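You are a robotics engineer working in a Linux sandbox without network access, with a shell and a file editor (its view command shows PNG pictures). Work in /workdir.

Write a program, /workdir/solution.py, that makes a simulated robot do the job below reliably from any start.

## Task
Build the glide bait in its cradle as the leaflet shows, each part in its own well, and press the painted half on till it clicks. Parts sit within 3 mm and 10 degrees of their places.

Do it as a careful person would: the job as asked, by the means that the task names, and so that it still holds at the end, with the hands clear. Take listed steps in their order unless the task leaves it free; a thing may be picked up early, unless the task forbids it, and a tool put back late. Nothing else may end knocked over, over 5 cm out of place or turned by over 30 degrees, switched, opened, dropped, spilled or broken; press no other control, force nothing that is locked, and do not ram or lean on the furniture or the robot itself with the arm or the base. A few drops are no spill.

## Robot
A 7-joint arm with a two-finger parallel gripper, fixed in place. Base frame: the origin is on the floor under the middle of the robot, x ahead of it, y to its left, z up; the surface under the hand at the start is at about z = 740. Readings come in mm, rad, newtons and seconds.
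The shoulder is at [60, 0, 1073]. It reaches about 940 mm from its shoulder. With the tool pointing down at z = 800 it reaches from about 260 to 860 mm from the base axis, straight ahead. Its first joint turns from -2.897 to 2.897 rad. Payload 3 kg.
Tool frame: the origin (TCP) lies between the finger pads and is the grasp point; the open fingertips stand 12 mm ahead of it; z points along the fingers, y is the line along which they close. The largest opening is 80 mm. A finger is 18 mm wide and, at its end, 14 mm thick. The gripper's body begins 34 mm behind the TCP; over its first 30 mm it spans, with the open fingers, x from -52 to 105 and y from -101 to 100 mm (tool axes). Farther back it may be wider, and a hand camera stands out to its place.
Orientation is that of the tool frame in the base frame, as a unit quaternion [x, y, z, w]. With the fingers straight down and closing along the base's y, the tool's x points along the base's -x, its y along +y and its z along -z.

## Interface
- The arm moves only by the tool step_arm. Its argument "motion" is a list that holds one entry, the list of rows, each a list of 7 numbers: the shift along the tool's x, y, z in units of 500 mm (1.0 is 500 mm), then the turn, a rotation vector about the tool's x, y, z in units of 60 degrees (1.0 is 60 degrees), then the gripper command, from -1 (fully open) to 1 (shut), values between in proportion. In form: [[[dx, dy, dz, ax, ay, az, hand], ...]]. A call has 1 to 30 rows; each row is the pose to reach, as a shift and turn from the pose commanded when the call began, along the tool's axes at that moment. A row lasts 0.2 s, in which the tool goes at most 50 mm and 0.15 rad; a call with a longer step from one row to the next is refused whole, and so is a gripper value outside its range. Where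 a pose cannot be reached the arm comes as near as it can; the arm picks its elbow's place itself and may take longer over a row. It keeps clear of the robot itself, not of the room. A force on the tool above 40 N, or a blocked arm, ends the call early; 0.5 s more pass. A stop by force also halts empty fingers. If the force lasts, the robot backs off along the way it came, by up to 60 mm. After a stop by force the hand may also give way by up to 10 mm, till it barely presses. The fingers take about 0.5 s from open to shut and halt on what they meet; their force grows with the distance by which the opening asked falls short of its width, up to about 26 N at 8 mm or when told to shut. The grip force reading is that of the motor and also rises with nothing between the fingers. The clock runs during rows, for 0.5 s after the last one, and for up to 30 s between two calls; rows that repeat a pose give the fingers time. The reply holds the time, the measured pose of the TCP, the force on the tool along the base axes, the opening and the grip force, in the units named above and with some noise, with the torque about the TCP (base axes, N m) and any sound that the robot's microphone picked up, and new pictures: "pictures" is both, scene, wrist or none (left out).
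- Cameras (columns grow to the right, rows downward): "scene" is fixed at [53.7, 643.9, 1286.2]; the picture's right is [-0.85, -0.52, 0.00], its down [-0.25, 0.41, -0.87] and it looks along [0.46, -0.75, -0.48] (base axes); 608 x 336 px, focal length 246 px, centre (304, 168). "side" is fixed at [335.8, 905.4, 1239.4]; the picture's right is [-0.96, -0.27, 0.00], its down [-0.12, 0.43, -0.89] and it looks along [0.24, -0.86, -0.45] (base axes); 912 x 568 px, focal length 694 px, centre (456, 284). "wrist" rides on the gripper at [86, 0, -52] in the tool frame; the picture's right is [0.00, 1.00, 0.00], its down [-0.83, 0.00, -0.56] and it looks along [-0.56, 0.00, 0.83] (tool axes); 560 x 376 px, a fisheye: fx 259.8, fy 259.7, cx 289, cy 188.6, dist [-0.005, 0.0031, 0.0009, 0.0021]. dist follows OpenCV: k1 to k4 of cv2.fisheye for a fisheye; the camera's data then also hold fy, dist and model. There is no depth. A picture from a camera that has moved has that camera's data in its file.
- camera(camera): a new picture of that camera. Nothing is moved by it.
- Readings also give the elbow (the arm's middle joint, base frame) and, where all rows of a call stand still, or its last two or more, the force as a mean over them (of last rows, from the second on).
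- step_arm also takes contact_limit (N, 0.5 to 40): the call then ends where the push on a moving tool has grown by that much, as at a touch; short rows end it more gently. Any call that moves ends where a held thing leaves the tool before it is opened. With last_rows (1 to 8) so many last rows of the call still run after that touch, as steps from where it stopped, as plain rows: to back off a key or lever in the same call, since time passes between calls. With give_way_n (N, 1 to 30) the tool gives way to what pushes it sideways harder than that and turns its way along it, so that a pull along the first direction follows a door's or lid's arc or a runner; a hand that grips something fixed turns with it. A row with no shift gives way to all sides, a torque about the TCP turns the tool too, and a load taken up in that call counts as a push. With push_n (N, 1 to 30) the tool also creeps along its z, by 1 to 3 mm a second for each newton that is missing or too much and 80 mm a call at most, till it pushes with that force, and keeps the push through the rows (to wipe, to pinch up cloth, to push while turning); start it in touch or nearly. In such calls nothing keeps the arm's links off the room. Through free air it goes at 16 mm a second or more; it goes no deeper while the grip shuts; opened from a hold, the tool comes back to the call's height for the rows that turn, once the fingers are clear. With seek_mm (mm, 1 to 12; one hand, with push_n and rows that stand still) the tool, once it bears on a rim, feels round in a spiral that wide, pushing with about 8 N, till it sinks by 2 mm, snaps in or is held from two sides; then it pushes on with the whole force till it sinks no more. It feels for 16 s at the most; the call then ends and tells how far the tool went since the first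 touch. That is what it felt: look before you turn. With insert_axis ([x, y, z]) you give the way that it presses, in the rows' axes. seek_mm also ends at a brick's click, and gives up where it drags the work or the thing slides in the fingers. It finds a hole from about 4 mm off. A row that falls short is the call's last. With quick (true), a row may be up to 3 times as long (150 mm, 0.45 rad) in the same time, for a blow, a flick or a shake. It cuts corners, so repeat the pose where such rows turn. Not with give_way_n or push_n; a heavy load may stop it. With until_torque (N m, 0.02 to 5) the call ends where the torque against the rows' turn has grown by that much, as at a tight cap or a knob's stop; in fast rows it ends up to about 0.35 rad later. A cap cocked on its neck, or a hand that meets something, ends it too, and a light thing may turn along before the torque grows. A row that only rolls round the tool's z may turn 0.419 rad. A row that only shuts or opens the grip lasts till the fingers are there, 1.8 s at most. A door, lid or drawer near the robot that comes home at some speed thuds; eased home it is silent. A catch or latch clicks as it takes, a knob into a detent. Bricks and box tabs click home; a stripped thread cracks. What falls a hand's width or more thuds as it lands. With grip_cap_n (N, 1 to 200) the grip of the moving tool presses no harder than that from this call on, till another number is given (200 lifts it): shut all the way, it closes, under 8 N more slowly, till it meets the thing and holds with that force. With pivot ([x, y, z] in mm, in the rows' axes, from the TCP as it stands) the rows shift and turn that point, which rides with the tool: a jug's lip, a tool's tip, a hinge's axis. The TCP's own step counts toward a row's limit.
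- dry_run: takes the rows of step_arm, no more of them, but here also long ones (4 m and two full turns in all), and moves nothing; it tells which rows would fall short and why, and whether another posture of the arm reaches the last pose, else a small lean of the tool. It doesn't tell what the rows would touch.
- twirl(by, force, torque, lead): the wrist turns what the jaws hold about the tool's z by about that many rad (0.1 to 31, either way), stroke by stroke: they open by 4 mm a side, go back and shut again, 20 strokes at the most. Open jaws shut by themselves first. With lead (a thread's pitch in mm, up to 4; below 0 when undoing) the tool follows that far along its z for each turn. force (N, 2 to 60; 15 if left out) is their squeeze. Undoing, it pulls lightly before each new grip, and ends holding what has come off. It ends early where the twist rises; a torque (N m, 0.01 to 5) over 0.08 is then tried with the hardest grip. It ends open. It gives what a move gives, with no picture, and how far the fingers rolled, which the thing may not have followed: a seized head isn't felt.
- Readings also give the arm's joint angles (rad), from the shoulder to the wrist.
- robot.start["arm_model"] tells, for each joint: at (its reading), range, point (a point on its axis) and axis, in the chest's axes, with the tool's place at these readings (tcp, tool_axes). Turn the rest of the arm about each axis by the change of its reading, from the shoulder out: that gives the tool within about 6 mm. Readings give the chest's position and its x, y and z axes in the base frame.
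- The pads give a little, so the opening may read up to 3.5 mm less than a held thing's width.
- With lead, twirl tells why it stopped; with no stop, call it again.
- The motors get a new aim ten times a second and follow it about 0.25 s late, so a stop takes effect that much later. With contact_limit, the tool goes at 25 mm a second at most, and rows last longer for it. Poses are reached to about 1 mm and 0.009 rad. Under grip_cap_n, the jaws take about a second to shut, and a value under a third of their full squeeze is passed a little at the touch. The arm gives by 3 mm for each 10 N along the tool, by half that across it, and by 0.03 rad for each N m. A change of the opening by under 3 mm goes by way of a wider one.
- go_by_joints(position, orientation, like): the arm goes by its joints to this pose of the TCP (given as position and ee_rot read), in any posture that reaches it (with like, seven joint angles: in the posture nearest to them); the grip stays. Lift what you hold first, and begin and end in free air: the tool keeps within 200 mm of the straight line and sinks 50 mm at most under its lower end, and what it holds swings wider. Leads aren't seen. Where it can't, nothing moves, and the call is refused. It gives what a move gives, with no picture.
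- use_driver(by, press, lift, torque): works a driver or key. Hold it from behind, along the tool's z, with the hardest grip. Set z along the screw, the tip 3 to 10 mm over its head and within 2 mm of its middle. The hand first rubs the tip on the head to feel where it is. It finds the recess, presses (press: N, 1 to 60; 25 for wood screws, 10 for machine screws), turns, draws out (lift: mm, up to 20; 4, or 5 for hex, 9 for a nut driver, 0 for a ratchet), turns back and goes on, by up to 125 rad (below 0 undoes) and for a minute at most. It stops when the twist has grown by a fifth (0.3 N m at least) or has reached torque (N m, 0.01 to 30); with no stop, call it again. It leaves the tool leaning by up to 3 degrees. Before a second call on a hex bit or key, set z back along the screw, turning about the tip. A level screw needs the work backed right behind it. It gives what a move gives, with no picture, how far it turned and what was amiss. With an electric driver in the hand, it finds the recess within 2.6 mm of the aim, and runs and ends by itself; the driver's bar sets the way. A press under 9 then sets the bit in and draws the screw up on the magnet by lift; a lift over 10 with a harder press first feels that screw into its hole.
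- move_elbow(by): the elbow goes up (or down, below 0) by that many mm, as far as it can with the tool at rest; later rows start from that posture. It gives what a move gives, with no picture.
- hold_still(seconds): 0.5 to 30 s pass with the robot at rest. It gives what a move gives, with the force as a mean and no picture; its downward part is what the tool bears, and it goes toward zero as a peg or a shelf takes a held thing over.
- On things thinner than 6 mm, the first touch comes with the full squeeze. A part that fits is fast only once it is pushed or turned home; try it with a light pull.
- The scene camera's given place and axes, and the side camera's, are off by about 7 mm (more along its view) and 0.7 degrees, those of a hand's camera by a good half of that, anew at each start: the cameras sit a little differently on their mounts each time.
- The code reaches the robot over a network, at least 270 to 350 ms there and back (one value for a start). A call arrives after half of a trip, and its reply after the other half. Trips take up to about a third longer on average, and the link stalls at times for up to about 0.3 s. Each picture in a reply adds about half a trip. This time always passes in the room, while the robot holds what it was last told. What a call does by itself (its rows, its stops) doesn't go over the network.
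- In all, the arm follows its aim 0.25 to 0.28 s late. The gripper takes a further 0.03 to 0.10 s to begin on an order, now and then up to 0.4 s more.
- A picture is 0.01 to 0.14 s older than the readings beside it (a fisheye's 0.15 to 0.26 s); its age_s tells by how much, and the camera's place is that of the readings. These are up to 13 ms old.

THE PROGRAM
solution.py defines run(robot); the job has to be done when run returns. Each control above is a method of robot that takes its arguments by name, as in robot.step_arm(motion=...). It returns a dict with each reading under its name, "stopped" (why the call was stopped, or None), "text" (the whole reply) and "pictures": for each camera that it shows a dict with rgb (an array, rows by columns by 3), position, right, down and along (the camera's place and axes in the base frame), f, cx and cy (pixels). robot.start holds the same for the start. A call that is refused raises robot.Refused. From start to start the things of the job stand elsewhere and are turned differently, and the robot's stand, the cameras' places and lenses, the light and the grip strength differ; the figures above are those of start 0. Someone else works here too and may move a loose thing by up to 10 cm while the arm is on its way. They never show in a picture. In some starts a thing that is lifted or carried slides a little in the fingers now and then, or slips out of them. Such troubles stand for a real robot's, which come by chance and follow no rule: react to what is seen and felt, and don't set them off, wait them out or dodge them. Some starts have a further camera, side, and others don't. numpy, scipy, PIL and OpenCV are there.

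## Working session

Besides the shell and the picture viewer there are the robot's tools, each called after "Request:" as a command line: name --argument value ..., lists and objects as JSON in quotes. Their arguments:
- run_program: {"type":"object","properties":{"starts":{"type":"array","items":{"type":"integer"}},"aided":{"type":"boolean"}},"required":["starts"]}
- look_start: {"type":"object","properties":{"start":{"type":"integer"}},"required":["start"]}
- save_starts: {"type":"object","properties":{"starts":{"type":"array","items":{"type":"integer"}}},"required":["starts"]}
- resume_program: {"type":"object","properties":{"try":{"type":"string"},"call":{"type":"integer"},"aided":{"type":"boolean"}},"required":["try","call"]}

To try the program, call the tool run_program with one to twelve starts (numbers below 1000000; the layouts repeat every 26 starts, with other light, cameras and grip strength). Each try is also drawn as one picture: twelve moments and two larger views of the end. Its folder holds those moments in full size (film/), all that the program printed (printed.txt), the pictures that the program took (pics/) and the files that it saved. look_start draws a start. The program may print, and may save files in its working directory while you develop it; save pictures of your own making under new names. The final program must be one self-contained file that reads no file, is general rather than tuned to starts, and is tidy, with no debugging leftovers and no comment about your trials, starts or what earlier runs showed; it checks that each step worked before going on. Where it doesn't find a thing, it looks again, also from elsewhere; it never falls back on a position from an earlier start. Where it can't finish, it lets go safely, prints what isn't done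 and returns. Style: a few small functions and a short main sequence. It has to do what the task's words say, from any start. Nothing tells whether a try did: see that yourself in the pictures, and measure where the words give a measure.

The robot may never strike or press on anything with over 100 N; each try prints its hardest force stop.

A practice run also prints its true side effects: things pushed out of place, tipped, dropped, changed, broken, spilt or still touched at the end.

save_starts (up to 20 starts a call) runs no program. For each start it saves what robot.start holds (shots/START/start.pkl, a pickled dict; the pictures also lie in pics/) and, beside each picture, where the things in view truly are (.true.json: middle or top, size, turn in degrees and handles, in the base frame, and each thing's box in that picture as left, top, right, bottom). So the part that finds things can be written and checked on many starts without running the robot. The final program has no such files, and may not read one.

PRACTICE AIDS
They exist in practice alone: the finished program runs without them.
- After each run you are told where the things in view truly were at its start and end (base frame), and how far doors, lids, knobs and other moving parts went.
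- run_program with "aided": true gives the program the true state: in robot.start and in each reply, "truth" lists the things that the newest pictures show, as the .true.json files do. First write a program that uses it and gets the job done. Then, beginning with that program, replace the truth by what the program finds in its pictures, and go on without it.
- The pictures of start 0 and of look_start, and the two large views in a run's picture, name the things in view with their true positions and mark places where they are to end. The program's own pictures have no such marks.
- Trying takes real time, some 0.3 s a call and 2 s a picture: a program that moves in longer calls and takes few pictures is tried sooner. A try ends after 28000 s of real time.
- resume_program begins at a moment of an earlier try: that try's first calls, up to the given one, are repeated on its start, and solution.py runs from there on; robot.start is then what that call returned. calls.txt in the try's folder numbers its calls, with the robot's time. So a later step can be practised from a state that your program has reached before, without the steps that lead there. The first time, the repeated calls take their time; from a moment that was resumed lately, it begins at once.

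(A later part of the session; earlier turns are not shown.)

```bash
cd /workdir && cat src/10_data.py | cut -c1-200 && cat src/20_shape.py src/30_view.py
```

```text
"""Builds the glide bait in its cradle.

The hand camera is calibrated on the wells of the lower half.  Every part is then found in a survey, located by
fitting its edges in several close pictures, stood up first if it lies, checked in the fingers, set into its well
and checked again.  Lengths are in mm, angles in degrees; a pose is a 4 x 4 matrix.
"""
from copy import copy
from functools import cache, cached_property
from itertools import product
from typing import NamedTuple

import cv2
import numpy as np
from numpy.linalg import inv, norm
from scipy.ndimage import median_filter
from scipy.spatial.transform import Rotation as Rot

# ------------------------------------------------------------------------------------------------- the kit
# Bait frame: on the lower half's flat face, x to the tail, y to the back.  A part's frame lies in its peg's middle.
LEAFLET = [("weight", -80, -13), ("weight", -40, -15), ("weight", -20, -15), ("weight", 20, -14),
           ("rattle", -60, 5), ("rattle", 0, 5), ("rattle", 40, -2), ("dowel", -98, -1), ("dowel", 80, -4),
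           ("hanger", -60, -20), ("hanger", 0, -20), ("tie", -118, -4),
           ("green fin", -40, 17), ("yellow fin", 20, 14), ("red fin", 60, -14), ("tail fin", 108.4, -5)]
OUTLINE = np.array([
    (-144.8, -4), (-143.8, -6.2), (-141, -8.7), (-132, -13.5), (-115, -20.8), (-96, -26.6), (-87, -28.2),
    (-56, -29.8), (-29, -30.1), (-2, -29.5), (25, -28.2), (39, -26.5), (72, -21.6), (100, -18.4), (130, -14),
    (140.5, -11.2), (144.2, -8.3), (145.5, -4.4), (144.2, -0.7), (139.4, 2.1), (127, 4.2), (105, 6.9), (73, 11.9),
    (61, 14.4), (33, 21.2), (16, 24.1), (0, 26), (-19, 27.6), (-34, 28.1), (-49, 27.2), (-70, 23.8), (-93, 19.6),
    (-112, 15.4), (-123, 12.5), (-130, 9.8), (-137, 5.5), (-141, 2), (-144.2, -1.8)])
RADII = {"weight": 6, "rattle": 6, "dowel": 4}
WIRES = {"hanger": ((0, -3), (0, -17.6)), "tie": ((-6, 0), (-33.4, 0))}      # the wire's root, the eye's middle
PLATES = {
    "green fin": [(5, 3), (5, 12.2), (29.7, 12), (26, 20.5), (8.2, 32.4), (-7, 34), (-15.6, 13), (-5, 12.5), (-5, 3)],
    "yellow fin": [(5, 3), (5, 10.5), (31.6, 6.4), (35.1, 14.1), (13.2, 27), (-2.2, 28.9), (-9.7, 12.7), (-5, 12),
                   (-5, 3)],
    "red fin": [(-5, -3), (-5, -12.6), (-8.6, -13.4), (0.3, -29.3), (13.9, -26.4), (23.4, -15.1), (19.5, -9.5),
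                (5, -11.3), (5, -3)],
    "tail fin": [(6, -3), (40, -3), (40, -5), (70, -23.7), (76.5, -21.3), (76.5, 21.3), (70, 23.7), (40, 5), (40, 3),
                 (6, 3)]}
PLATE_Z, WIRE_Z, WIRE_R, EYE_R, CHAMFER, SEAT_Z, HALF_THICK = (0.2, 1.8), 0.3, 0.75, 3.7, 1.1, 0.6, 16
SEATED = 2.6      # how high a peg may be seen to stand in its well
HALF_GRIP = (-15, -1.2)      # where a half is widest, near its centre of mass
PRESS_POINTS, LID_Z = [(-15, -1), (-85, -3), (60, -4)], 0.6      # on the painted half's flat top; its height when home
COLOURS = {"cradle": (105, 105, 105), "lower half": (185, 165, 125), "painted half": (165, 120, 15)}
# A tint is the logarithm of red and of blue over green, with the table as grey; a hue is its direction.
TINTS = {"weight": (0.05, -0.1), "hanger": (0.1, -0.17), "tie": (0.1, -0.17), "dowel": (-0.15, 0.25),
         "rattle": (0.35, -0.95)}
HUES = {"red fin": (-32, 10), "tail fin": (-65, -32), "yellow fin": (-93, -65), "green fin": (-150, -93)}
# The directions in a part that point up when it rests on level ground, if it does not stand upright.
RESTS = {"weight": [(1, 0, 0)], "rattle": [(1, 0, 0)], "dowel": [(1, 0, 0)],
         "hanger": [(0, 0.39, 0.92), (1, 0, 0), (0, -1, 0)], "tie": [(0.26, 0, 0.97), (0, 1, 0)],
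         "green fin": [(-0.03, -0.28, 0.96), (0, -0.22, -0.98)], "yellow fin": [(-0.1, -0.3, 0.95), (0, -0.25, -0.97)],
         "red fin": [(-0.15, 0.29, 0.94), (-0.12, 0.23, -0.96)], "tail fin": [(-0.13, 0, 0.99)]}

# Bench frame: the bait frame of a lower half that sits in the cradle.  Boxes are (x0, x1, y0, y1, top).
TABLE_Z, BOARD_Z, RAIL_Z, CRADLE_Z = -39.4, -30.4, -22.4, -16
LID_LEVELS = [(RAIL_Z, 0.15), (LID_Z, 0.15), (TABLE_Z, 0.05), (BOARD_Z, 0.05), (9 + SEAT_Z, 0.1)]      # and their credit
BOARD, CRADLE = (-368, 368, -47, 229, BOARD_Z), (-160, 160, -43.5, 36.5, CRADLE_Z)
BLOCKS = [(-328, -294, 166, 174, -21), (-232, -204, 166, 174, -21), (-321, -286, 68, 84, -21),
          (-225, -210, 63, 72, -21), (196, 206, 55, 63, -21), (244, 254, 55, 63, -21), (277, 287, 23, 34, -21),
          (46, 55, 73, 130, -22.4), (-74, -65, 73, 130, -22.4), (46, 55, 163, 222, -22.4), (-74, -65, 163, 222, -22.4)]
BINS, WALL = [(-620, -238, 247, 460, 14), (261, 590, 248, 460, 32)], (590, 620, -300, 460, 900)
POSTS = [(-148.6, -3.7), (-89, 24), (-88.5, -32.5), (89.5, 13.5), (90, -24), (149.3, -3.7)]
SHEET_HALF, SHEET_FOOT, SHEET_SLOPE, CLOTH_TOP = 210, 250, 2.2, -8      # the leaflet leans back; cloths lie about
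MAP_X, MAP_Y = np.arange(-600., 620), np.arange(-300., 460)

# Tool frame.
TIP, FINGER_HALF, FINGER_THICK = 12.4, 9, 14
HAND_BOXES = [((-24, -101, -62), (24, 101, -34)), ((-34, -103, -104), (34, 103, -62)),
              ((-52, -40, -104), (-24, 40, -45)), ((50, -24, -100), (95, 24, -48)), ((95, -24, -100), (110, 24, -63)),
              ((-55, -55, -290), (55, 55, -104))]
CAMERA_AT, CAMERA_AXES = np.array([86.5, 0, -52.8]), np.array([(0, 1, 0), (-0.83, 0, -0.558), (-0.558, 0, 0.83)]).T
DOWN = np.diag([-1., 1., -1.])

# Base frame.
SHOULDER, TABLE_TOP, WRIST_MIDDLE = np.array([60., 0., 1073.]), 740, 45
UP = np.array([0., 0., 1.])

# For fitting: how far edges are sought, round by round (pixels), and the spread of a thing that stays level.
FAR, NEAR, LEVEL = (14, 10, 7, 5, 3, 2, 1.4, 1, 1), (3, 2, 1.4, 1), (30, 30, 0.02, 0.005, 0.005, 10)


class Trouble(Exception):
    """A step did not work out."""


# ------------------------------------------------------------------------------------------------- geometry
def pose(p=(0, 0, 0), R=np.eye(3)):
    T = np.zeros(np.broadcast_shapes(np.shape(p)[:-1], np.shape(R)[:-2]) + (4, 4))
    T[..., :3, :3], T[..., :3, 3], T[..., 3, 3] = R, p, 1
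    return T


def rot(x=0., y=0., z=0.):
    return Rot.from_rotvec(np.stack(np.broadcast_arrays(x, y, z), -1), degrees=True).as_matrix()


def rotvec(R):
    return Rot.from_matrix(R[..., :3, :3]).as_rotvec(degrees=True)


def apply(T, points):
    shift = T[:3, 3] if T.ndim == 2 else T[:, None, :3, 3]
    return np.asarray(points, float) @ T[..., :3, :3].swapaxes(-1, -2) + shift


def unit(v):
    return v / (norm(v, axis=-1, keepdims=True) + 1e-12)


def angle(a, b):
    return np.degrees(np.arccos(np.clip(np.sum(unit(a) * unit(b), -1), -1, 1)))


def swing(a, b):
    """The shortest turn that takes direction a to direction b."""
    axis = np.cross(a, b)
    return rot(*(unit(axis if norm(axis) > 1e-9 else np.cross(a, [0.6, 0.8, 0])) * angle(a, b)))


def heading(T):
    return np.degrees(np.arctan2(T[1, 0], T[0, 0]))


def raised(T, by):
    return pose(by * UP) @ T


def levelled(T):
    return pose(T[:3, 3], rot(z=heading(T)))


def at_height(xy, z):
    xy = np.asarray(xy, float)
    return np.concatenate([xy, np.full(xy.shape[:-1] + (1,), float(z))], -1)


def circle(radius, n, middle=(0, 0)):
    a = (np.arange(n) + 0.5) * 2 * np.pi / n
    return radius * np.c_[np.cos(a), np.sin(a)] + middle


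def rectangle(x0, x1, y0, y1):
    return np.array([(x0, y0), (x1, y0), (x1, y1), (x0, y1)], float)


def rounded(x0, x1, y0, y1, radius):
    return np.vstack([circle(radius, 16, xy) for xy in rectangle(x0 + radius, x1 - radius, y0 + radius, y1 - radius)])


def grid(*ranges):
    return np.stack(np.meshgrid(*ranges, indexing="ij"), -1).reshape(-1, len(ranges))


def box_points(low, high, step):
    """Points on the surface of a box."""
    points = grid(*[np.linspace(a, b, int(np.ceil((b - a) / step)) + 1) for a, b in zip(low, high)])
    return points[(np.isclose(points, low) | np.isclose(points, high)).any(1)]


def behind_box(points, eye, low, high):
    """Which points the box hides from the eye."""
    way = eye - points + 1e-9
    t0, t1 = (np.asarray(low) - points) / way, (np.asarray(high) - points) / way
    return np.maximum(np.minimum(t0, t1).max(1), 0) < np.minimum(np.maximum(t0, t1).min(1), 1)


def inside(polygon, xy):
    a, b = polygon[:, None], np.roll(polygon, -1, 0)[:, None]
    spans = (a[..., 1] > xy[:, 1]) != (b[..., 1] > xy[:, 1])
    cross = a[..., 0] + (xy[:, 1] - a[..., 1]) * (b[..., 0] - a[..., 0]) / (b[..., 1] - a[..., 1] + 1e-12)
    return (spans & (xy[:, 0] < cross)).sum(0) % 2 == 1


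SPHERE = Rot.create_group("I").apply(unit(np.array([0.1, 0.37, 1])))      # sixty directions all round


# ------------------------------------------------------------------------------------------------- shapes
class Shape:
    """A thing as points on its edges.  Each row: point, tangent, the two faces' normals, tube radius, length and
    whether the edge counts only where it is the outline."""

    def __init__(self, step, painted=False):
        self.step, self.painted, self.rows, self.core, self.plate = step, painted, np.zeros((0, 15)), None, None

    def line(self, a, b, face=UP, other=UP, radius=0., rim=False):
        length = norm(b - a)
        n = max(1, round(length / self.step))
        rest = np.r_[(b - a) / length, face, other, radius, length / n, rim]
        self.rows = np.vstack([self.rows] + [np.r_[a + (b - a) * (k + 0.5) / n, rest] for k in range(n)])

    def loop(self, xy, z, slopes=(90, 90), rim=False, closed=True):
        """A level edge round an anticlockwise polygon, between faces whose normals rise by the given slopes."""
        points = at_height(xy, z)
        for a, b in zip(points if closed else points[:-1], np.roll(points, -1, 0)):
            out = unit(np.cross(b - a, UP))
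            self.line(a, b, *[out * np.cos(s) + UP * np.sin(s) for s in np.radians(slopes)], rim=rim)

    def tube(self, points, radius):
        for a, b in zip(points[:-1], points[1:]):
            self.line(a, b, radius=radius)
            self.line(a, b, radius=-radius)

    @property
    def points(self):
        return self.rows[:, :3]

    def edges(self, T, eye):
        """Points, tangents and seen lengths of the edges that show from the eye when the thing stands at T."""
        eye = apply(inv(T), eye)
        P, tangent, face, other, (radius, length, rim) = (*np.split(self.rows[:, :12], 4, 1), self.rows[:, 12:].T)
        ray = unit(eye - P)
        across = np.cross(tangent, ray)
        P = P + radius[:, None] * unit(across)
        a, b = np.sum(face * ray, 1) > 0, np.sum(other * ray, 1) > 0
        shows = (radius != 0) | np.where(rim > 0, a != b, a | b)
        if self.core is not None:
            shows &= ~behind_box(P, eye, -self.core, self.core)
        if self.plate is not None:
            reach = (np.mean(PLATE_Z) - P[:, 2]) / ray[:, 2]
            shows &= (reach * abs(ray[:, 2]) < 1) | ~inside(self.plate, (P + ray * reach[:, None])[:, :2])
        return apply(T, P[shows]), tangent[shows] @ T[:3, :3].T, (length * norm(across, axis=1))[shows]


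def part_shape(kind):
    shape, c = Shape(1.6), CHAMFER
    if kind in RADII:
        r = RADII[kind]
        outer, inner = circle(r, 4 * r), circle(r - c, 4 * r)
        shape.tube(np.array([(0, 0, c - 9.), (0, 0, 9 - c)]), r)
    else:
        outer, inner = rectangle(-6, 6, -3, 3), rectangle(c - 6, 6 - c, c - 3, 3 - c)
        shape.core = np.array([5.7, 2.7, 9 - c])
        for x, y in outer:
            shape.line(np.array([x, y, c - 9]), np.array([x, y, 9 - c]), (np.sign(x), 0, 0), (0, np.sign(y), 0))
    for end in (1, -1):
        shape.loop(inner, end * 9, (end * 90, end * 45))
        shape.loop(outer, end * (9 - c), (end * 45, 0))
    if kind in WIRES:
        root, middle = np.array(WIRES[kind], float)
        shape.tube(at_height([root, middle + unit(root - middle) * (EYE_R + WIRE_R)], WIRE_Z), WIRE_R)
        shape.tube(at_height(circle(EYE_R, 14, middle)[np.arange(15) % 14], WIRE_Z), WIRE_R)
    if kind in PLATES:
        shape.plate = np.array(PLATES[kind], float)
        for z, slope in zip(PLATE_Z, (-90, 90)):
            shape.loop(shape.plate, z, (slope, 0), rim=True, closed=False)
    return shape


def equals(kind):
    """The turns that leave a part as it was."""
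    if kind in RADII:
        turn, flip = grid(np.arange(0, 360, 15), [0, 180]).T
        return pose(R=rot(z=turn) @ rot(y=flip))
    return pose(R=np.array([rot()] + {"hanger": [rot(y=180)], "tie": [rot(x=180)]}.get(kind, [])))


def well_outline(kind, x, y):
    return circle(RADII[kind] + 0.3, 20, (x, y)) if kind in RADII else rectangle(x - 6.3, x + 6.3, y - 3.3, y + 3.3)


def face_shape(wells):
    """The lower half's face with the given wells open."""
    shape = Shape(2.5)
    shape.loop(OUTLINE, 0)
    for well in wells:
        shape.loop(well_outline(*well), 0)
    return shape


def cradle_shape():
    shape = Shape(4)
    shape.loop(OUTLINE, CRADLE_Z)
    shape.loop(rectangle(*CRADLE[:4]), CRADLE_Z, (90, 0), rim=True)
    return shape


def dome_shape():
    """The painted half's outline from any side: level loops round its rounded rim."""
    shape = Shape(2.5, painted=True)
    out = unit(np.roll(OUTLINE, -1, 0) - np.roll(OUTLINE, 1, 0))[:, ::-1] * (1, -1)
    for slope in range(0, 70, 10):
        inset, z = 13 * (1 - np.cos(np.radians(slope))), 2 + 14 * np.sin(np.radians(slope))
        shape.loop(OUTLINE - inset * out, z * (slope > 0), (slope + 5, slope - 5 if slope else -90), rim=True)
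    return shape


SHAPES = {kind: part_shape(kind) for kind, _, _ in LEAFLET}
SHAPES.update({"cradle": cradle_shape(), "lower half": face_shape(LEAFLET), "painted half": dome_shape()})


# ------------------------------------------------------------------------------------------------- pictures
class View:
    """A picture of the hand camera.  `mount` is the camera's correction, shared by all views."""

    def __init__(self, picture, tool, opening, mount):
        self.picture, self.rgb, self.tool, self.opening, self.mount = picture, picture["rgb"], tool, opening, mount
        self.focal = np.array([picture["f"], picture["fy"]])
        self.centre, self.dist = np.array([picture["cx"], picture["cy"]]), np.array(picture["dist"])
        axes = np.array([picture["right"], picture["down"], picture["along"]]).T
        self.given, self.blind = pose(tool[:3, 3], Rot.from_matrix(axes).as_matrix()), None

    @property
    def camera(self):
        return self.given @ self.mount

    @property
    def eye(self):
        return self.camera[:3, 3]

    def project(self, points):
        q = apply(inv(self.camera), points)
        r = np.hypot(q[..., 0], q[..., 1]) + 1e-9
        off_axis = np.arctan2(r, q[..., 2])
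        bent = off_axis * np.polyval(np.r_[self.dist[::-1], 1], off_axis ** 2)
        return q[..., :2] * (bent / r)[..., None] * self.focal + self.centre

    def sees(self, points, between=False):
        """Which points lie in the picture, ahead of the fingers or, if asked for, between and beside them."""
        uv = self.project(points)
        ok = (uv[..., 1] > 4) & (norm(uv - self.centre, axis=-1) < 262)
        local, eye = apply(inv(self.tool), points), apply(inv(self.tool), self.eye)
        x, z = (FINGER_HALF + 1, TIP + 1) if not between else (24, -30)
        ok &= (local[..., 0] - eye[0]) * (z - eye[2]) > (local[..., 2] - eye[2]) * (x - eye[0])
        if between:
            for side in (1, -1):
                y0, y1 = sorted([side * (self.opening / 2 + 0.2), side * (self.opening / 2 + FINGER_THICK + 3)])
                ok &= ~behind_box(local, eye, (-FINGER_HALF - 0.5, y0, -40), (FINGER_HALF + 0.5, y1, TIP + 0.5))
        return ok if self.blind is None or not len(uv) else ok & (lookup(self.blind, uv[None])[0] == 0)

    def past(self, solids):
        """The same view, blind where the convex bodies show."""
        view, blind = copy(self), np.zeros(self.rgb.shape[:2], np.uint8)
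        for solid in solids:
            cv2.fillConvexPoly(blind, cv2.convexHull(np.int32(self.project(solid))), 255)
        view.blind = grown(blind, 2)
        return view

    def sample(self, image, points):
        """The values of an image (of any scale) where the points, a 2-D array of them, show."""
        scale = image.shape[0] / self.rgb.shape[0]
        return lookup(image, (self.project(points) + 0.5) * scale - 0.5)

    @cached_property
    def plain(self):
        """The same view without fine patterns, such as painted scales."""
        return View({**self.picture, "rgb": cv2.medianBlur(self.rgb, 9)}, self.tool, self.opening, self.mount)

    @cached_property
    def tensor(self):
        """Products of the relative colour gradients, at twice the picture's scale."""
        image = cv2.resize(self.rgb.astype(np.float32), None, fx=2, fy=2, interpolation=cv2.INTER_CUBIC)
        image = cv2.GaussianBlur(image, (0, 0), 1.1)
        level = 4 * (cv2.GaussianBlur(image, (0, 0), 7) + 12)
        gx, gy = cv2.Sobel(image, -1, 1, 0) / level, cv2.Sobel(image, -1, 0, 1) / level
        return np.dstack([cv2.transform(g, np.ones((1, 3))) for g in (gx * gx, gx * gy, gy * gy)])

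    def edge_strength(self, uv, normals):
        """The squared relative gradient along the normals, less that across them."""
        J = lookup(self.tensor, uv * 2 + 0.5)
        nx, ny = normals[..., 0], normals[..., 1]
        along = J[..., 0] * nx * nx + 2 * J[..., 1] * nx * ny + J[..., 2] * ny * ny
        return np.maximum(3 * along - 2 * (J[..., 0] + J[..., 2]), 0)


class SceneView(View):
    """A picture of the fixed camera.  A plain lens is taken as a fisheye that bends like the tangent."""

    def __init__(self, picture):
        lens = {"fy": picture["f"], "dist": (1 / 3, 2 / 15, 17 / 315, 62 / 2835)}
        super().__init__({**lens, **picture}, pose(picture["position"]), 0, pose())

    def sees(self, points, between=False):
        return (abs(self.project(points) - self.centre) < self.centre).all(-1)


def lookup(image, uv):
    uv = uv.astype(np.float32)
    return cv2.remap(image, uv[..., 0], uv[..., 1], cv2.INTER_LINEAR, borderMode=cv2.BORDER_REPLICATE)


def edginess(strength):
    """0 to 1: how surely a squared gradient is an edge."""
    return strength / (strength + 0.05 ** 2)


def seen_edges(shape, T, view, between=False):
    """The shape's edges in a picture: points, pixels, normals, pixels moved per mm of shift, lengths in pixels."""
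    P, tangent, length = shape.edges(T, view.eye)
    keep = view.sees(P, between)
    P, tangent, length = P[keep], tangent[keep], length[keep]
    uv = view.project(P[:, None] + 0.1 * np.eye(4, 3, -1))
    slope = (uv[:, 1:] - uv[:, :1]) / 0.1
    normals = unit(np.einsum("nk,nkd->nd", tangent, slope))[:, ::-1] * (1, -1)
    pull = np.einsum("nkd,nd->nk", slope, normals)
    return P, uv[:, 0], normals, pull, length * norm(pull, axis=1)


def edge_offsets(view, uv, normals, reach):
    """How far along its normal each point is drawn by the edges within about `reach` pixels, and how firmly."""
    steps = np.linspace(-2.5, 2.5, int(11 + 3 * reach)) * reach
    strength = view.edge_strength(uv[:, None] + normals[:, None] * steps[:, None], normals[:, None])
    kernel = np.exp(-0.5 * (steps / reach) ** 2)
    weights = strength * kernel
    offsets = weights @ steps / (weights.sum(1) + 1e-9)
    return offsets * (1 + 0.7 / reach ** 2), edginess(weights.sum(1) / kernel.sum() * max(1, reach / 1.5))


def fit(shape, T, views, reaches, spread, axes=np.eye(3), calibrate=False, between=False):
    """Moves the pose T till the shape's edges lie on those of the pictures.  `spread` tells how far T may be off,
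    in mm and degrees along the given axes of the thing's frame.  With `calibrate` the camera's mount is fitted too."""
    first, size, axes = T, 12 if calibrate else 6, np.kron(np.eye(2), axes)
    prior = np.eye(size) / 100
    prior[:6, :6] = axes / np.square(spread) @ axes.T
    for reach in np.repeat(reaches, 3):
        back = inv(T) @ first
        H, g = prior, prior[:, :6] @ np.r_[back[:3, 3], rotvec(back)]
        for view in (view.plain if shape.painted else view for view in views):
            P, uv, normals, pull, length = seen_edges(shape, T, view, between)
            if len(P) < 4:
                continue
            offsets, firm = edge_offsets(view, uv, normals, reach)
            J = np.hstack([sign * np.hstack([pull @ F[:3, :3], np.radians(np.cross(P - F[:3, 3], pull) @ F[:3, :3])])
                           for sign, F in ((1, T), (-1, view.camera))[:size // 6]])
            weights = firm * length / 6 / (reach ** 2 + offsets ** 2)
            H, g = H + J.T * weights @ J, g + J.T * weights @ offsets
        step = np.linalg.solve(H, g)
        T = T @ pose(step[:3], rot(*step[3:6]))
        if calibrate:
            views[0].mount[:] = views[0].mount @ pose(step[6:9], rot(*step[9:]))
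    return T


def match(shape, T, views, between=False):
    """How much of the shape's edges the pictures bear out: the share, and the length in pixels."""
    found, total = 0, 1e-9
    for view in (view.plain if shape.painted else view for view in views):
        _, uv, normals, _, length = seen_edges(shape, T, view, between)
        if len(uv):
            found += edginess(view.edge_strength(uv[:, None], normals[:, None]))[:, 0] @ length
            total += length.sum()
    return found / total, total
```

```bash
cd /workdir && cat src/32_find.py src/40_arm.py src/50_bench.py
```

```text
# ------------------------------------------------------------------------------------------------- finding things
def plane_points(frame, xs, ys, z):
    """A map of points on a level plane: rows go with y, columns with x."""
    return apply(frame, at_height(np.stack(np.meshgrid(xs, ys), -1), z))


def likeness(name, scale):
    """A rough top view of one of the three large things on the wooden board."""
    xs, ys = np.arange(-168, 168.), np.arange(-48, 48.) if name == "cradle" else np.arange(-40, 40.)
    xy = grid(ys, xs)[:, ::-1]
    image = np.tile(np.float32((150, 105, 60)), (len(xy), 1))
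    if name == "cradle":
        image[inside(rectangle(*CRADLE[:4]), xy)] = (55, 55, 55)
    image[inside(OUTLINE, xy)] = COLOURS[name]
    if name == "lower half":
        image[(norm(xy[:, None] - [well[1:] for well in LEAFLET], axis=2) < 6).any(1)] = (70, 60, 45)
    image = cv2.GaussianBlur(image.reshape(len(ys), len(xs), 3), (0, 0), 2)
    return np.log(cv2.resize(image, None, fx=1 / scale, fy=1 / scale, interpolation=cv2.INTER_AREA) + 10)


def spot(name, view, scale=4):
    """The pose in which the large thing looks most like the picture, and how like it is (1 at best)."""
    span, image, best = np.arange(-700, 701, scale), likeness(name, scale), (-1, None)
    z, ray = TABLE_TOP + (33 if name == "lower half" else 23), view.camera[:3, 2]
    frame = pose(at_height(view.eye[:2] + 0.8 * ray[:2] * (z - view.eye[2]) / ray[2], 0))
    points = plane_points(frame, span, span, z)
    top = np.log(view.sample(cv2.GaussianBlur(view.rgb, (0, 0), 0.7), points).astype(np.float32) + 10)
    unseen = ~view.sees(points)
    top[unseen] = top[~unseen].mean(0) + np.random.default_rng(0).normal(0, 0.3, (unseen.sum(), 3))
    for yaw in range(0, 180, 3):
        turned = cv2.warpAffine(top, cv2.getRotationMatrix2D((len(span) // 2,) * 2, yaw, 1), top.shape[:2],
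                                borderMode=cv2.BORDER_REFLECT)
        for flip in (0, 1):
            scores = cv2.matchTemplate(turned, np.rot90(image, 2 * flip).copy(), cv2.TM_CCOEFF_NORMED)
            _, score, _, corner = cv2.minMaxLoc(scores)
            if score > best[0]:
                xy = span[0] + scale * (corner + (np.array(image.shape[1::-1]) - 1) / 2)
                best = score, frame @ pose(R=rot(z=yaw)) @ pose((*xy, z), rot(z=180 * flip))
    return best[::-1]


def oddness(top):
    """How much each point of a top view stands out from the straight bands that run through it."""
    odd = []
    for axis in (0, 1):
        coarse = cv2.resize(top, None, fx=1 / (1 + 3 * axis), fy=1 / (4 - 3 * axis), interpolation=cv2.INTER_AREA)
        band = median_filter(coarse, size=(1, 23, 1) if axis else (23, 1, 1))
        difference = top - cv2.resize(band, top.shape[1::-1])
        grey = difference.mean(2, keepdims=True)
        odd.append(np.sqrt(grey[..., 0] ** 2 + 4 * np.square(difference - grey).sum(2)))
    return np.minimum(np.minimum(*odd), 0.8)


def mosaic(views, frame):
    """The bench from above: its oddness, its logarithmic colour less the table's, where it was seen, and the
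    table's colour."""
    points = plane_points(frame, MAP_X, MAP_Y, BOARD_Z)
    total = np.zeros(points.shape[:2] + (5,), np.float32)
    for view in views:
        rays = view.eye - points
        weight = np.clip((unit(rays)[..., 2] - 0.55) / 0.3, 0, 1) * (200 / norm(rays, axis=2)) ** 2
        x, y, w, h = cv2.boundingRect((weight > 0).astype(np.uint8))
        box = np.s_[y:y + h, x:x + w]
        top = np.log(view.sample(cv2.GaussianBlur(view.rgb, (0, 0), 0.6), points[box]).astype(np.float32) + 8)
        total[box] += np.dstack([oddness(top), top, np.ones((h, w))]) * (weight[box] * view.sees(points[box]))[..., None]
    seen, mean = total[..., 4] > 0.1, total / (total[..., 4:] + 1e-6)
    table = np.median(mean[seen & (MAP_Y < BOARD[2] - 10)[:, None]], 0)
    return mean[..., 0] * seen, mean[..., 1:4] - table[1:4], seen, table[1:4]


def edge_maps(view, middle, half=170):
    """Blurred maps of the edges round a point, one below the other for eight directions, and their corner."""
    corner = np.round(view.project(middle)) - half
    uv = np.stack(np.meshgrid(np.arange(2 * half), np.arange(2 * half)), -1) + corner
    maps = [edginess(view.edge_strength(uv, np.array([np.cos(a), np.sin(a)]))) for a in np.arange(8) * np.pi / 8]
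    return np.vstack([cv2.GaussianBlur(m.astype(np.float32), (0, 0), 1.5) for m in maps]), corner


def rough_poses(kind, views, middle, doubt, grounds, ups):
    """Poses of a part within `doubt` of a point, for each way that it may lie, with the best-fitting ones first."""
    shape, found, thin = SHAPES[kind], [], 1 + (kind in PLATES) + (doubt > 6)
    maps = [edge_maps(view, middle) for view in views]
    centre = (shape.points.max(0) + shape.points.min(0)) / 2
    size = norm(shape.points - centre, axis=1).max()
    shifts = at_height(grid(*[np.linspace(-1, 1, 2 * doubt + 5) * (doubt + size / 2.5)] * 2), 0)
    for up in ups:
        turns = [0] if kind in RADII and up[2] > 0.99 else np.linspace(0, 360, int(12 + 1.8 * size), endpoint=False)
        for R, ground in ((rot(z=turn) @ swing(up, UP), ground) for turn in turns for ground in grounds):
            T = pose(at_height(middle[:2] - (R @ centre)[:2], ground - (shape.points @ R[2]).min()), R)
            scores = np.zeros(len(shifts))
            for view, (image, corner) in zip(views, maps):
                P, uv, normals, _, length = (a[::thin] for a in seen_edges(shape, T, view))
                if len(P):
                    sheet = np.round(np.arctan2(normals[:, 1], normals[:, 0]) * 8 / np.pi) % 8 * image.shape[1]
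                    moved = view.project(P.mean(0) + shifts) - view.project(P.mean(0))
                    spots = np.clip((uv - corner)[:, None] + moved, 0, image.shape[1] - 1)
                    scores += length @ (lookup(image, spots + sheet[:, None, None] * (0, 1)) - 0.25)
            found.append((scores.max(), pose(shifts[scores.argmax()]) @ T))
    return [T for _, T in sorted(found, key=lambda item: -item[0])]


def merit(kind, T, views, between=False):
    share, length = match(SHAPES[kind], T, views, between)
    return (share - 0.4) * np.sqrt(length)


def tint_at(point, views, grey):
    spots = point + grid(*[[-1.5, 0, 1.5]] * 3)[None]
    colour = np.median(np.log(np.vstack([view.sample(view.rgb, spots)[0] for view in views]) + 8.), 0) - grey
    return colour[::2] - colour[1]


def tinted_like(kind, tint):
    if kind in HUES:
        return HUES[kind][0] - 8 < np.degrees(np.arctan2(tint[1], tint[0])) < HUES[kind][1] + 8
    return norm(tint - TINTS[kind]) < 0.65


def rest_ups(kind):
    """The directions in a part that may point up when it rests on level ground."""
    return np.array([UP, *unit(np.array(RESTS[kind], float))])


def rested(kind, T):
    """The pose T, turned into the nearest way of resting if it differs from that by no more than a fit may."""
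    ups = rest_ups(kind)
    if kind in RADII:
        ups = np.array([UP, -UP, unit(T[2, :3] * (1, 1, 0))])
    elif kind in WIRES:
        ups = np.vstack([ups, ups @ equals(kind)[1, :3, :3]])
    up = ups[angle(ups, T[2, :3]).argmin()]
    near = angle(up, T[2, :3]) < (3 if kind in PLATES else 7)
    return pose(T[:3, 3], swing(T[:3, :3] @ up, UP) @ T[:3, :3]) if near else T


def identify(thing, views, grounds, others, leaning):
    """Which of its kinds the thing is and how it lies, apart from the other parts, whose points are given.
    With `leaning` it need not rest on level ground."""
    found = []
    for kind in thing.kinds:
        rough = rough_poses(kind, views, thing.middle, thing.doubt, grounds, rest_ups(kind))[:10]
        if leaning:
            middle = thing.middle if thing.doubt <= 6 else Thing([], None).put(kind, rough[0]).middle
            ups = SPHERE[(SPHERE @ rest_ups(kind).T).max(1) > (-0.25 if kind in PLATES else 0.6)]
            rough += rough_poses(kind, views, middle, 6, grounds, ups)[:10]
        found += [(kind, fit(SHAPES[kind], T, views, NEAR, (10, 10, 10, 20, 20, 20))) for T in rough]
    return max(found, key=lambda item: merit(*item, views) - 100 * any(norm(item[1][:3, 3] - p) < 6 for p in others))
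# ------------------------------------------------------------------------------------------------- the arm
def azimuth(p):
    return np.degrees(np.arctan2(p[..., 1] - SHOULDER[1], p[..., 0] - SHOULDER[0]))


def to_turns(T):
    """Tool poses as rows of x, y, z, a lean about x and about y, and a yaw on the side that the wrist allows."""
    axis = np.cross(-UP, T[..., :3, 2])
    lean = unit(axis) * angle(-UP, T[..., :3, 2])[..., None]
    level = Rot.from_rotvec(-lean, degrees=True).as_matrix() @ T[..., :3, :3] @ DOWN
    middle = azimuth(T[..., :3, 3]) + WRIST_MIDDLE
    yaw = (np.degrees(np.arctan2(level[..., 1, 0], level[..., 0, 0])) - middle + 180) % 360 - 180 + middle
    return np.concatenate([T[..., :3, 3], lean[..., :2], yaw[..., None]], -1)


def from_turns(q):
    lean, yaw = Rot.from_rotvec(q[..., 3:] * (1, 1, 0), degrees=True), Rot.from_rotvec(q[..., 3:] * UP, degrees=True)
    return pose(q[..., :3], (lean * yaw).as_matrix() @ DOWN)


def path(poses, step=40, turn=7.5):
    """The poses in steps from the first of the given ones through the others, with a halt at each."""
    corners, steps = to_turns(np.array(poses)), []
    for a, b in zip(corners[:-1], corners[1:]):
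        n = max(norm(b[:3] - a[:3]) / step, norm(b[3:] - a[3:]) / turn)
        steps += list(np.linspace(a, b, int(n) + 2))
    return from_turns(np.array(steps[1:]))


def in_reach(T, spare=0):
    """Which of the tool poses the arm can take."""
    p, along = T[..., :3, 3] - SHOULDER, T[..., :3, 2]
    side = unit(np.cross(UP, p))
    wrist = p - 207 * along - 88 * unit(np.cross(along, side))
    span, out = norm(wrist, axis=-1), np.cross(side, UP)
    forearm = np.arccos(np.clip((392.8 ** 2 + span ** 2 - 326.6 ** 2) / (2 * 392.8 * span), -1, 1))
    lean_out = np.arctan2(np.sum(along * out, -1), -along[..., 2])
    bend = 77.9 - np.degrees(lean_out + forearm - np.arcsin(wrist[..., 2] / span))
    roll = to_turns(T)[..., 5] - azimuth(T[..., :3, 3]) - WRIST_MIDDLE
    return (span < 712 - spare) & (span > 270) & (bend > spare - 27) & (abs(roll) < 152 - spare)


class Arm:
    """The robot, with the pose last commanded (`aim`), the one last measured (`tool`) and the sounds heard."""

    def __init__(self, robot):
        self.robot, self.reply, self.sounds = robot, robot.start, ""
        self.aim, self.grip = self.tool, self.reply["opening"]
        self.mount = pose(CAMERA_AT @ CAMERA_AXES)

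    @property
    def tool(self):
        return pose(self.reply["position"], Rot.from_quat(self.reply["ee_rot"]).as_matrix())

    @property
    def view(self):
        return View(self.reply["pictures"]["wrist"], self.tool, self.reply["opening"], self.mount)

    def send(self, poses, **options):
        """One call of step_arm.  Tells whether it ran to its end."""
        steps = inv(self.aim) @ np.array(poses)
        rows = np.c_[steps[:, :3, 3] / 500, rotvec(steps) / 60, np.full(len(steps), max(1 - self.grip / 40, -1))]
        self.reply = self.robot.step_arm(motion=[rows.tolist()], **options)
        self.sounds += str(self.reply.get("heard", ""))
        note("HEARD", self.reply["heard"]) if self.reply.get("heard") else 0  #dev
        done = not self.reply["stopped"] and "out of reach" not in self.reply["text"]
        if "on the row's line" in self.reply["text"]:
            line = unit((poses[-1] - self.aim)[:3, 3])
            self.aim = pose(line * (line @ (self.tool - self.aim)[:3, 3])) @ self.aim
        else:
            self.aim = poses[-1] if done else self.tool
        return done

    def move(self, *poses, step=40, rest=0, pictures="none", **options):
        """Moves through the poses and rests there for so many rows.  Tells whether nothing stopped it."""
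        steps = path([self.aim, *poses], step)
        steps = [*steps, *[steps[-1]] * rest]
        while len(steps) > 22:
            if not self.send(steps[:20], **options):
                return False
            steps = steps[20:]
        return self.send(steps, pictures=pictures, **options)

    def go(self, *poses, rest=1, **options):
        """Moves through free air and tells whether the arm got there.  It misses one pose much as it does the next,
        so the aim is drawn toward the pose measured at the end."""
        arrived = self.move(*poses, rest=rest, **options)
        if self.reply["stopped"]:
            raise Trouble(self.reply["stopped"])
        off = inv(self.aim) @ self.tool
        note("off", (self.tool - self.aim)[:3, 3], rotvec(off))  #dev
        self.aim = self.aim @ pose(0.7 * off[:3, 3], rot(*0.7 * rotvec(off)))
        return arrived

    def fingers(self, opening):
        self.grip = opening
        self.send([self.aim])

    def holds(self, width):
        """Whether the shut fingers hold something of that width, or of any if it is None."""
        return self.reply["opening"] > 1 and (width is None or width - 4.2 < self.reply["opening"] < width + 1.5)

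    def picture(self, *poses, step=40):
        """Moves through the poses, as far as it can, and takes a picture at rest."""
        if not self.go(*poses, step=step, rest=4, pictures="wrist"):
            self.go(self.aim, rest=2, pictures="wrist")
        return self.view


def aimed(target, R, distance, right=0, up=20):
    """The tool pose, turned by R, in whose picture the target shows so many degrees off the middle."""
    ray = unit(np.stack(np.broadcast_arrays(np.tan(np.radians(right)), -np.tan(np.radians(up)), 1), -1))
    local = CAMERA_AT + np.asarray(distance)[..., None] * ray @ CAMERA_AXES.T
    return pose(target - np.einsum("...ij,...j->...i", R, local), R)


# ------------------------------------------------------------------------------------------------- the bench
HAND = np.vstack([box_points(low, high, 14 if high[2] > -100 else 28) for low, high in HAND_BOXES])
HAND = HAND[(HAND[:, 2] > -62) | (abs(HAND[:, 0]) > 53) | (abs(HAND[:, 1]) > 54) | (abs(HAND[:, 0]) == 34)]
FINGER = np.vstack([box_points((-FINGER_HALF, 0, -4), (FINGER_HALF, FINGER_THICK, TIP), 6),
                    box_points((-FINGER_HALF, 2, -30), (FINGER_HALF, 24, -17), 9)])


def finger_points(opening):
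    one = FINGER + (0, opening / 2, 0)
    return np.vstack([one, one * (1, -1, 1)])


def cells(points):
    """The rows and columns of bench points in the maps."""
    return tuple(np.clip(np.round(points[..., k] - axis[0]), 0, len(axis) - 1).astype(int)
                 for k, axis in ((1, MAP_Y), (0, MAP_X)))


def grown(image, by):
    return cv2.dilate(image.astype(np.uint8) if image.dtype == bool else image,
                      cv2.getStructuringElement(cv2.MORPH_ELLIPSE, (2 * by + 1,) * 2))


def stamp(heights, points, top=None):
    """Raises a height map under the convex outline of the points."""
    hull = cv2.convexHull(np.int32(cells(points)[::-1]).T)
    x, y, w, h = cv2.boundingRect(hull)
    mask, box = cv2.fillConvexPoly(np.zeros((h, w), np.uint8), np.int32(hull - (x, y)), 1), heights[y:y + h, x:x + w]
    np.maximum(box, points[:, 2].max() if top is None else top, out=box, where=mask > 0)


def fixtures(sheet=pose((0, SHEET_FOOT, 0))):
    """The height map of what stands on the bench anyway, with the middle of the leaflet's foot at the given pose."""
    heights = np.full((len(MAP_Y), len(MAP_X)), TABLE_Z, np.float32)
    for box in [BOARD, CRADLE, WALL, *BLOCKS]:
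        stamp(heights, rectangle(*box[:4]), box[4])
    for box in BINS:
        stamp(heights, rounded(*box[:4], 20), box[4])
    for post in POSTS:
        stamp(heights, circle(4, 8, post), 0)
    x, y, _ = np.moveaxis(plane_points(inv(sheet), MAP_X, MAP_Y, 0), -1, 0)
    return np.maximum(heights, TABLE_Z + y * SHEET_SLOPE * (abs(x) < SHEET_HALF + 1), dtype=np.float32)


def sheet_pose(brightness):
    """Where the leaflet's foot and its sides part the light paper from the dark table in a map."""
    x, y, turn = grid(np.arange(-24, 25, 2), SHEET_FOOT + np.arange(-10, 24), np.arange(-5, 5.1, 0.5)).T
    poses, rise = pose(np.c_[x, y, 0 * x], rot(z=turn)), 0
    for inward, sign in ((2, 1), (-2, -1)):
        rim = np.vstack([grid(np.arange(-200, 201, 16), [inward]),
                         grid((SHEET_HALF - inward) * np.array([1, -1]), np.arange(3, 12))])
        rise += sign * brightness[cells(apply(poses, at_height(rim, 0)))].sum(1)
    return poses[rise.argmax()] @ pose((0, (BOARD_Z - TABLE_Z) / 2, 0))


class Thing:
    """Something loose.  Till it has been located, only the kinds it may be, its rough outline, how much it stands
    out (weight) and how far off it may lie (doubt) are known."""

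    def __init__(self, kinds, outline, weight=1., doubt=6):
        self.kinds, self.outline, self.weight, self.doubt, self.T = kinds, outline, weight, doubt, None

    @property
    def middle(self):
        return (self.outline.min(0) + self.outline.max(0)) / 2

    def put(self, kind, T):
        self.kinds, self.T, self.outline, self.doubt = [kind], T, apply(T, SHAPES[kind].points), 6
        if kind == "painted half":
            self.outline = apply(T, at_height(OUTLINE, HALF_THICK))
        return self

    def covers(self, point):
        return norm(self.outline[:, :2] - point[:2], axis=1).min() < 9

    def solids(self):
        """Convex pieces that cover it: a part's peg is taller than its wire or plate."""
        if self.T is None or self.kinds[0] in RADII or self.kinds[0] in COLOURS:
            return [self.outline]
        peg = (abs(SHAPES[self.kinds[0]].points[:, :2]) < (6.1, 3.1)).all(1)
        return [self.outline[peg], self.outline[~peg]]


class Bench:
    """What is known of the bench: its frame, the halves, the loose parts and the seated ones by their wells.
    `face` is the bait's frame, which has some play in the cradle; `give` is how far the hand may nudge the leaflet
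    and the bins back; `failed` lists the tool poses at which a grip or a setting-in has not worked."""

    def __init__(self, frame):
        self.frame, self.face, self.ground, self.grey, self.give = frame, frame, fixtures(), None, 0
        self.halves, self.loose, self.seated, self.failed = {}, [], {}, []

    def local(self, points):
        return apply(inv(self.frame), points)

    def well(self, well):
        return self.face @ pose((*well[1:], SEAT_Z))

    def put_half(self, name, T):
        self.halves[name] = Thing([], None).put(name, T)

    def follow(self, views, *held):
        """Follows the bait's play in the cradle.  Tells whether the pictures show it there."""
        shape = face_shape([well for well in LEAFLET if well not in self.seated])
        solids = [solid for thing in (*self.seated.values(), *held) for solid in thing.solids()]
        views = [view.past(solids) for view in views]
        for reaches, enough in ((NEAR, 0.8), ((5, *NEAR), 0.9)):
            T = fit(shape, self.face, views, reaches, (1, 1, 0.02, 0.005, 0.005, 0.4))
            share = match(shape, T, views)[0]
            note("face", (inv(self.frame) @ T)[:3, 3], heading(inv(self.frame) @ T), match(shape, T, views))  #dev
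            if share > enough:
                self.face = T
                break
        self.put_half("lower half", self.face)
        for well, thing in self.seated.items():
            thing.put(well[0], self.well(well))
        return share > 0.45

    def buried(self, T):
        """Whether a part at that pose would lie deeper in the lower half than a seated one."""
        point = apply(inv(self.face), T[:3, 3])
        return point[2] < -1.5 and inside(OUTLINE, point[None, :2])[0]

    def heights(self, without=None):
        behind = (MAP_Y > BOARD[3] + 1)[:, None]
        heights = np.where(behind, np.minimum(self.ground, np.roll(self.ground, self.give, 0)), self.ground)
        for thing in [*self.halves.values(), *self.loose, *self.seated.values()]:
            for solid in thing.solids() if thing is not without and thing.weight > 0.2 else []:
                stamp(heights, self.local(solid))
        return heights

    def grounds(self, thing):
        """The heights of the level grounds near a thing, the wells' floors too, in the base frame."""
        around = at_height(grid(*[np.arange(-thing.doubt - 8, thing.doubt + 9)] * 2), 0)
        near = self.heights(thing)[cells(self.local(thing.middle + around))]
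        levels = [z for z in (TABLE_Z, BOARD_Z, CRADLE_Z, 0) if (abs(near - z) < 0.5).sum() > 40]
        return self.frame[2, 3] + np.array(levels + [SEAT_Z - 9] * (0 in levels) or [np.median(near)])

    def promise(self, thing):
        """How well worth a look a loose thing is: less so with each failure at its place."""
        return min(thing.weight, 1) * 0.6 ** sum(norm((T[:3, 3] - thing.middle)[:2]) < 25 for T in self.failed)

    def gaps(self, tools, opening, without=None, load=np.zeros((0, 3)), margin=1):
        """For each tool pose, the least height over what is under them: of the fingers with their load, and of
        the hand less a margin."""
        tools = (inv(self.frame) @ tools).astype(np.float32)
        for points, heights in ((np.vstack([finger_points(opening), load]), grown(self.heights(without), margin)),
                                (HAND, grown(self.heights(), 7) + 2)):
            moved = (apply(batch, points) for batch in np.array_split(tools, len(tools) // 500 + 1))
            yield np.concatenate([(P[..., 2] - heights[cells(P)]).min(1) for P in moved])

    def room(self, *pose_and_opening, **carried):
        return np.minimum(*self.gaps(*pose_and_opening, **carried))

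    def take_stock(self, views):
        """Lists the loose things in the pictures: fins by their colour, the others by standing out."""
        odd, colour, free, self.grey = mosaic(views, self.frame)
        tint = cv2.GaussianBlur(colour[..., ::2] - colour[..., 1:2], (0, 0), 1)
        hue = np.where(free & (norm(tint, axis=2) > 0.6), np.degrees(np.arctan2(tint[..., 1], tint[..., 0])), 180)
        self.ground, self.loose = fixtures(sheet_pose(colour.mean(2))), []
        for cloth in patches(abs(hue + 5) < 20, 2500):
            stamp(self.ground, cloth, CLOTH_TOP)
        taken = self.heights() > CRADLE_Z - 1
        free &= ~taken
        doubtful = (grown(taken & (MAP_Y < BOARD[3])[:, None], 14) | grown(self.ground > BOARD_Z + 1, 4)) > 0
        for kind, (low, high) in HUES.items():
            found = patches(free & (hue > low) & (hue < high), 200)
            sizes = [np.minimum(norm(tint[cells(p)], axis=1), 2) @ np.where(doubtful[cells(p)], 0.3, 1) for p in found]
            if found and all(well[0] != kind for well in self.seated):
                fin = Thing([kind], self.rough_outline(found[np.argmax(sizes)]))
                self.loose.append(fin)
        free &= self.heights() == self.ground
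        doubtful |= (grown(self.heights() > self.ground, 16) > 0) | (MAP_Y > SHEET_FOOT + 35)[:, None]
        odd, tint = cv2.GaussianBlur(odd * free, (0, 0), 4), cv2.GaussianBlur(tint, (0, 0), 1.7)
        for j, i in np.argwhere((odd == grown(odd, 10)) & (odd > 0.14) & free):
            off = {kind: norm(tint[j, i] - TINTS[kind]) for kind in TINTS}
            kinds = [kind for kind in TINTS if off[kind] < min(off.values()) + 0.25]
            outline = self.rough_outline(circle(10, 8, (MAP_X[i], MAP_Y[j])))
            self.loose.append(Thing(kinds, outline, odd[j, i] * (0.25 if doubtful[j, i] else 1)))

    def mislay(self, thing, point, weight=3):
        """Lists a part as lying loose somewhere round a point."""
        thing.outline = self.rough_outline(circle(20, 8, self.local(point)[:2]))
        thing.T, thing.weight, thing.doubt = None, weight, 24
        self.loose = [other for other in self.loose if other is not thing] + [thing]

    def rough_outline(self, xy):
        ground = min(np.median(self.ground[cells(xy)]), CRADLE_Z)
        return apply(self.frame, np.vstack([at_height(xy, ground), at_height(xy, ground + 19)]))


def patches(mask, least):
    """The bench points of each patch of a map with so many cells at least, the largest first."""
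    _, labels, stats, _ = cv2.connectedComponentsWithStats(cv2.morphologyEx(np.uint8(mask), cv2.MORPH_OPEN, np.ones((3, 3))))
    large = [k + 1 for k in np.argsort(-stats[1:, 4]) if stats[k + 1, 4] >= least]
    return [np.argwhere(labels == k)[:, ::-1] + (MAP_X[0], MAP_Y[0]) for k in large]
```

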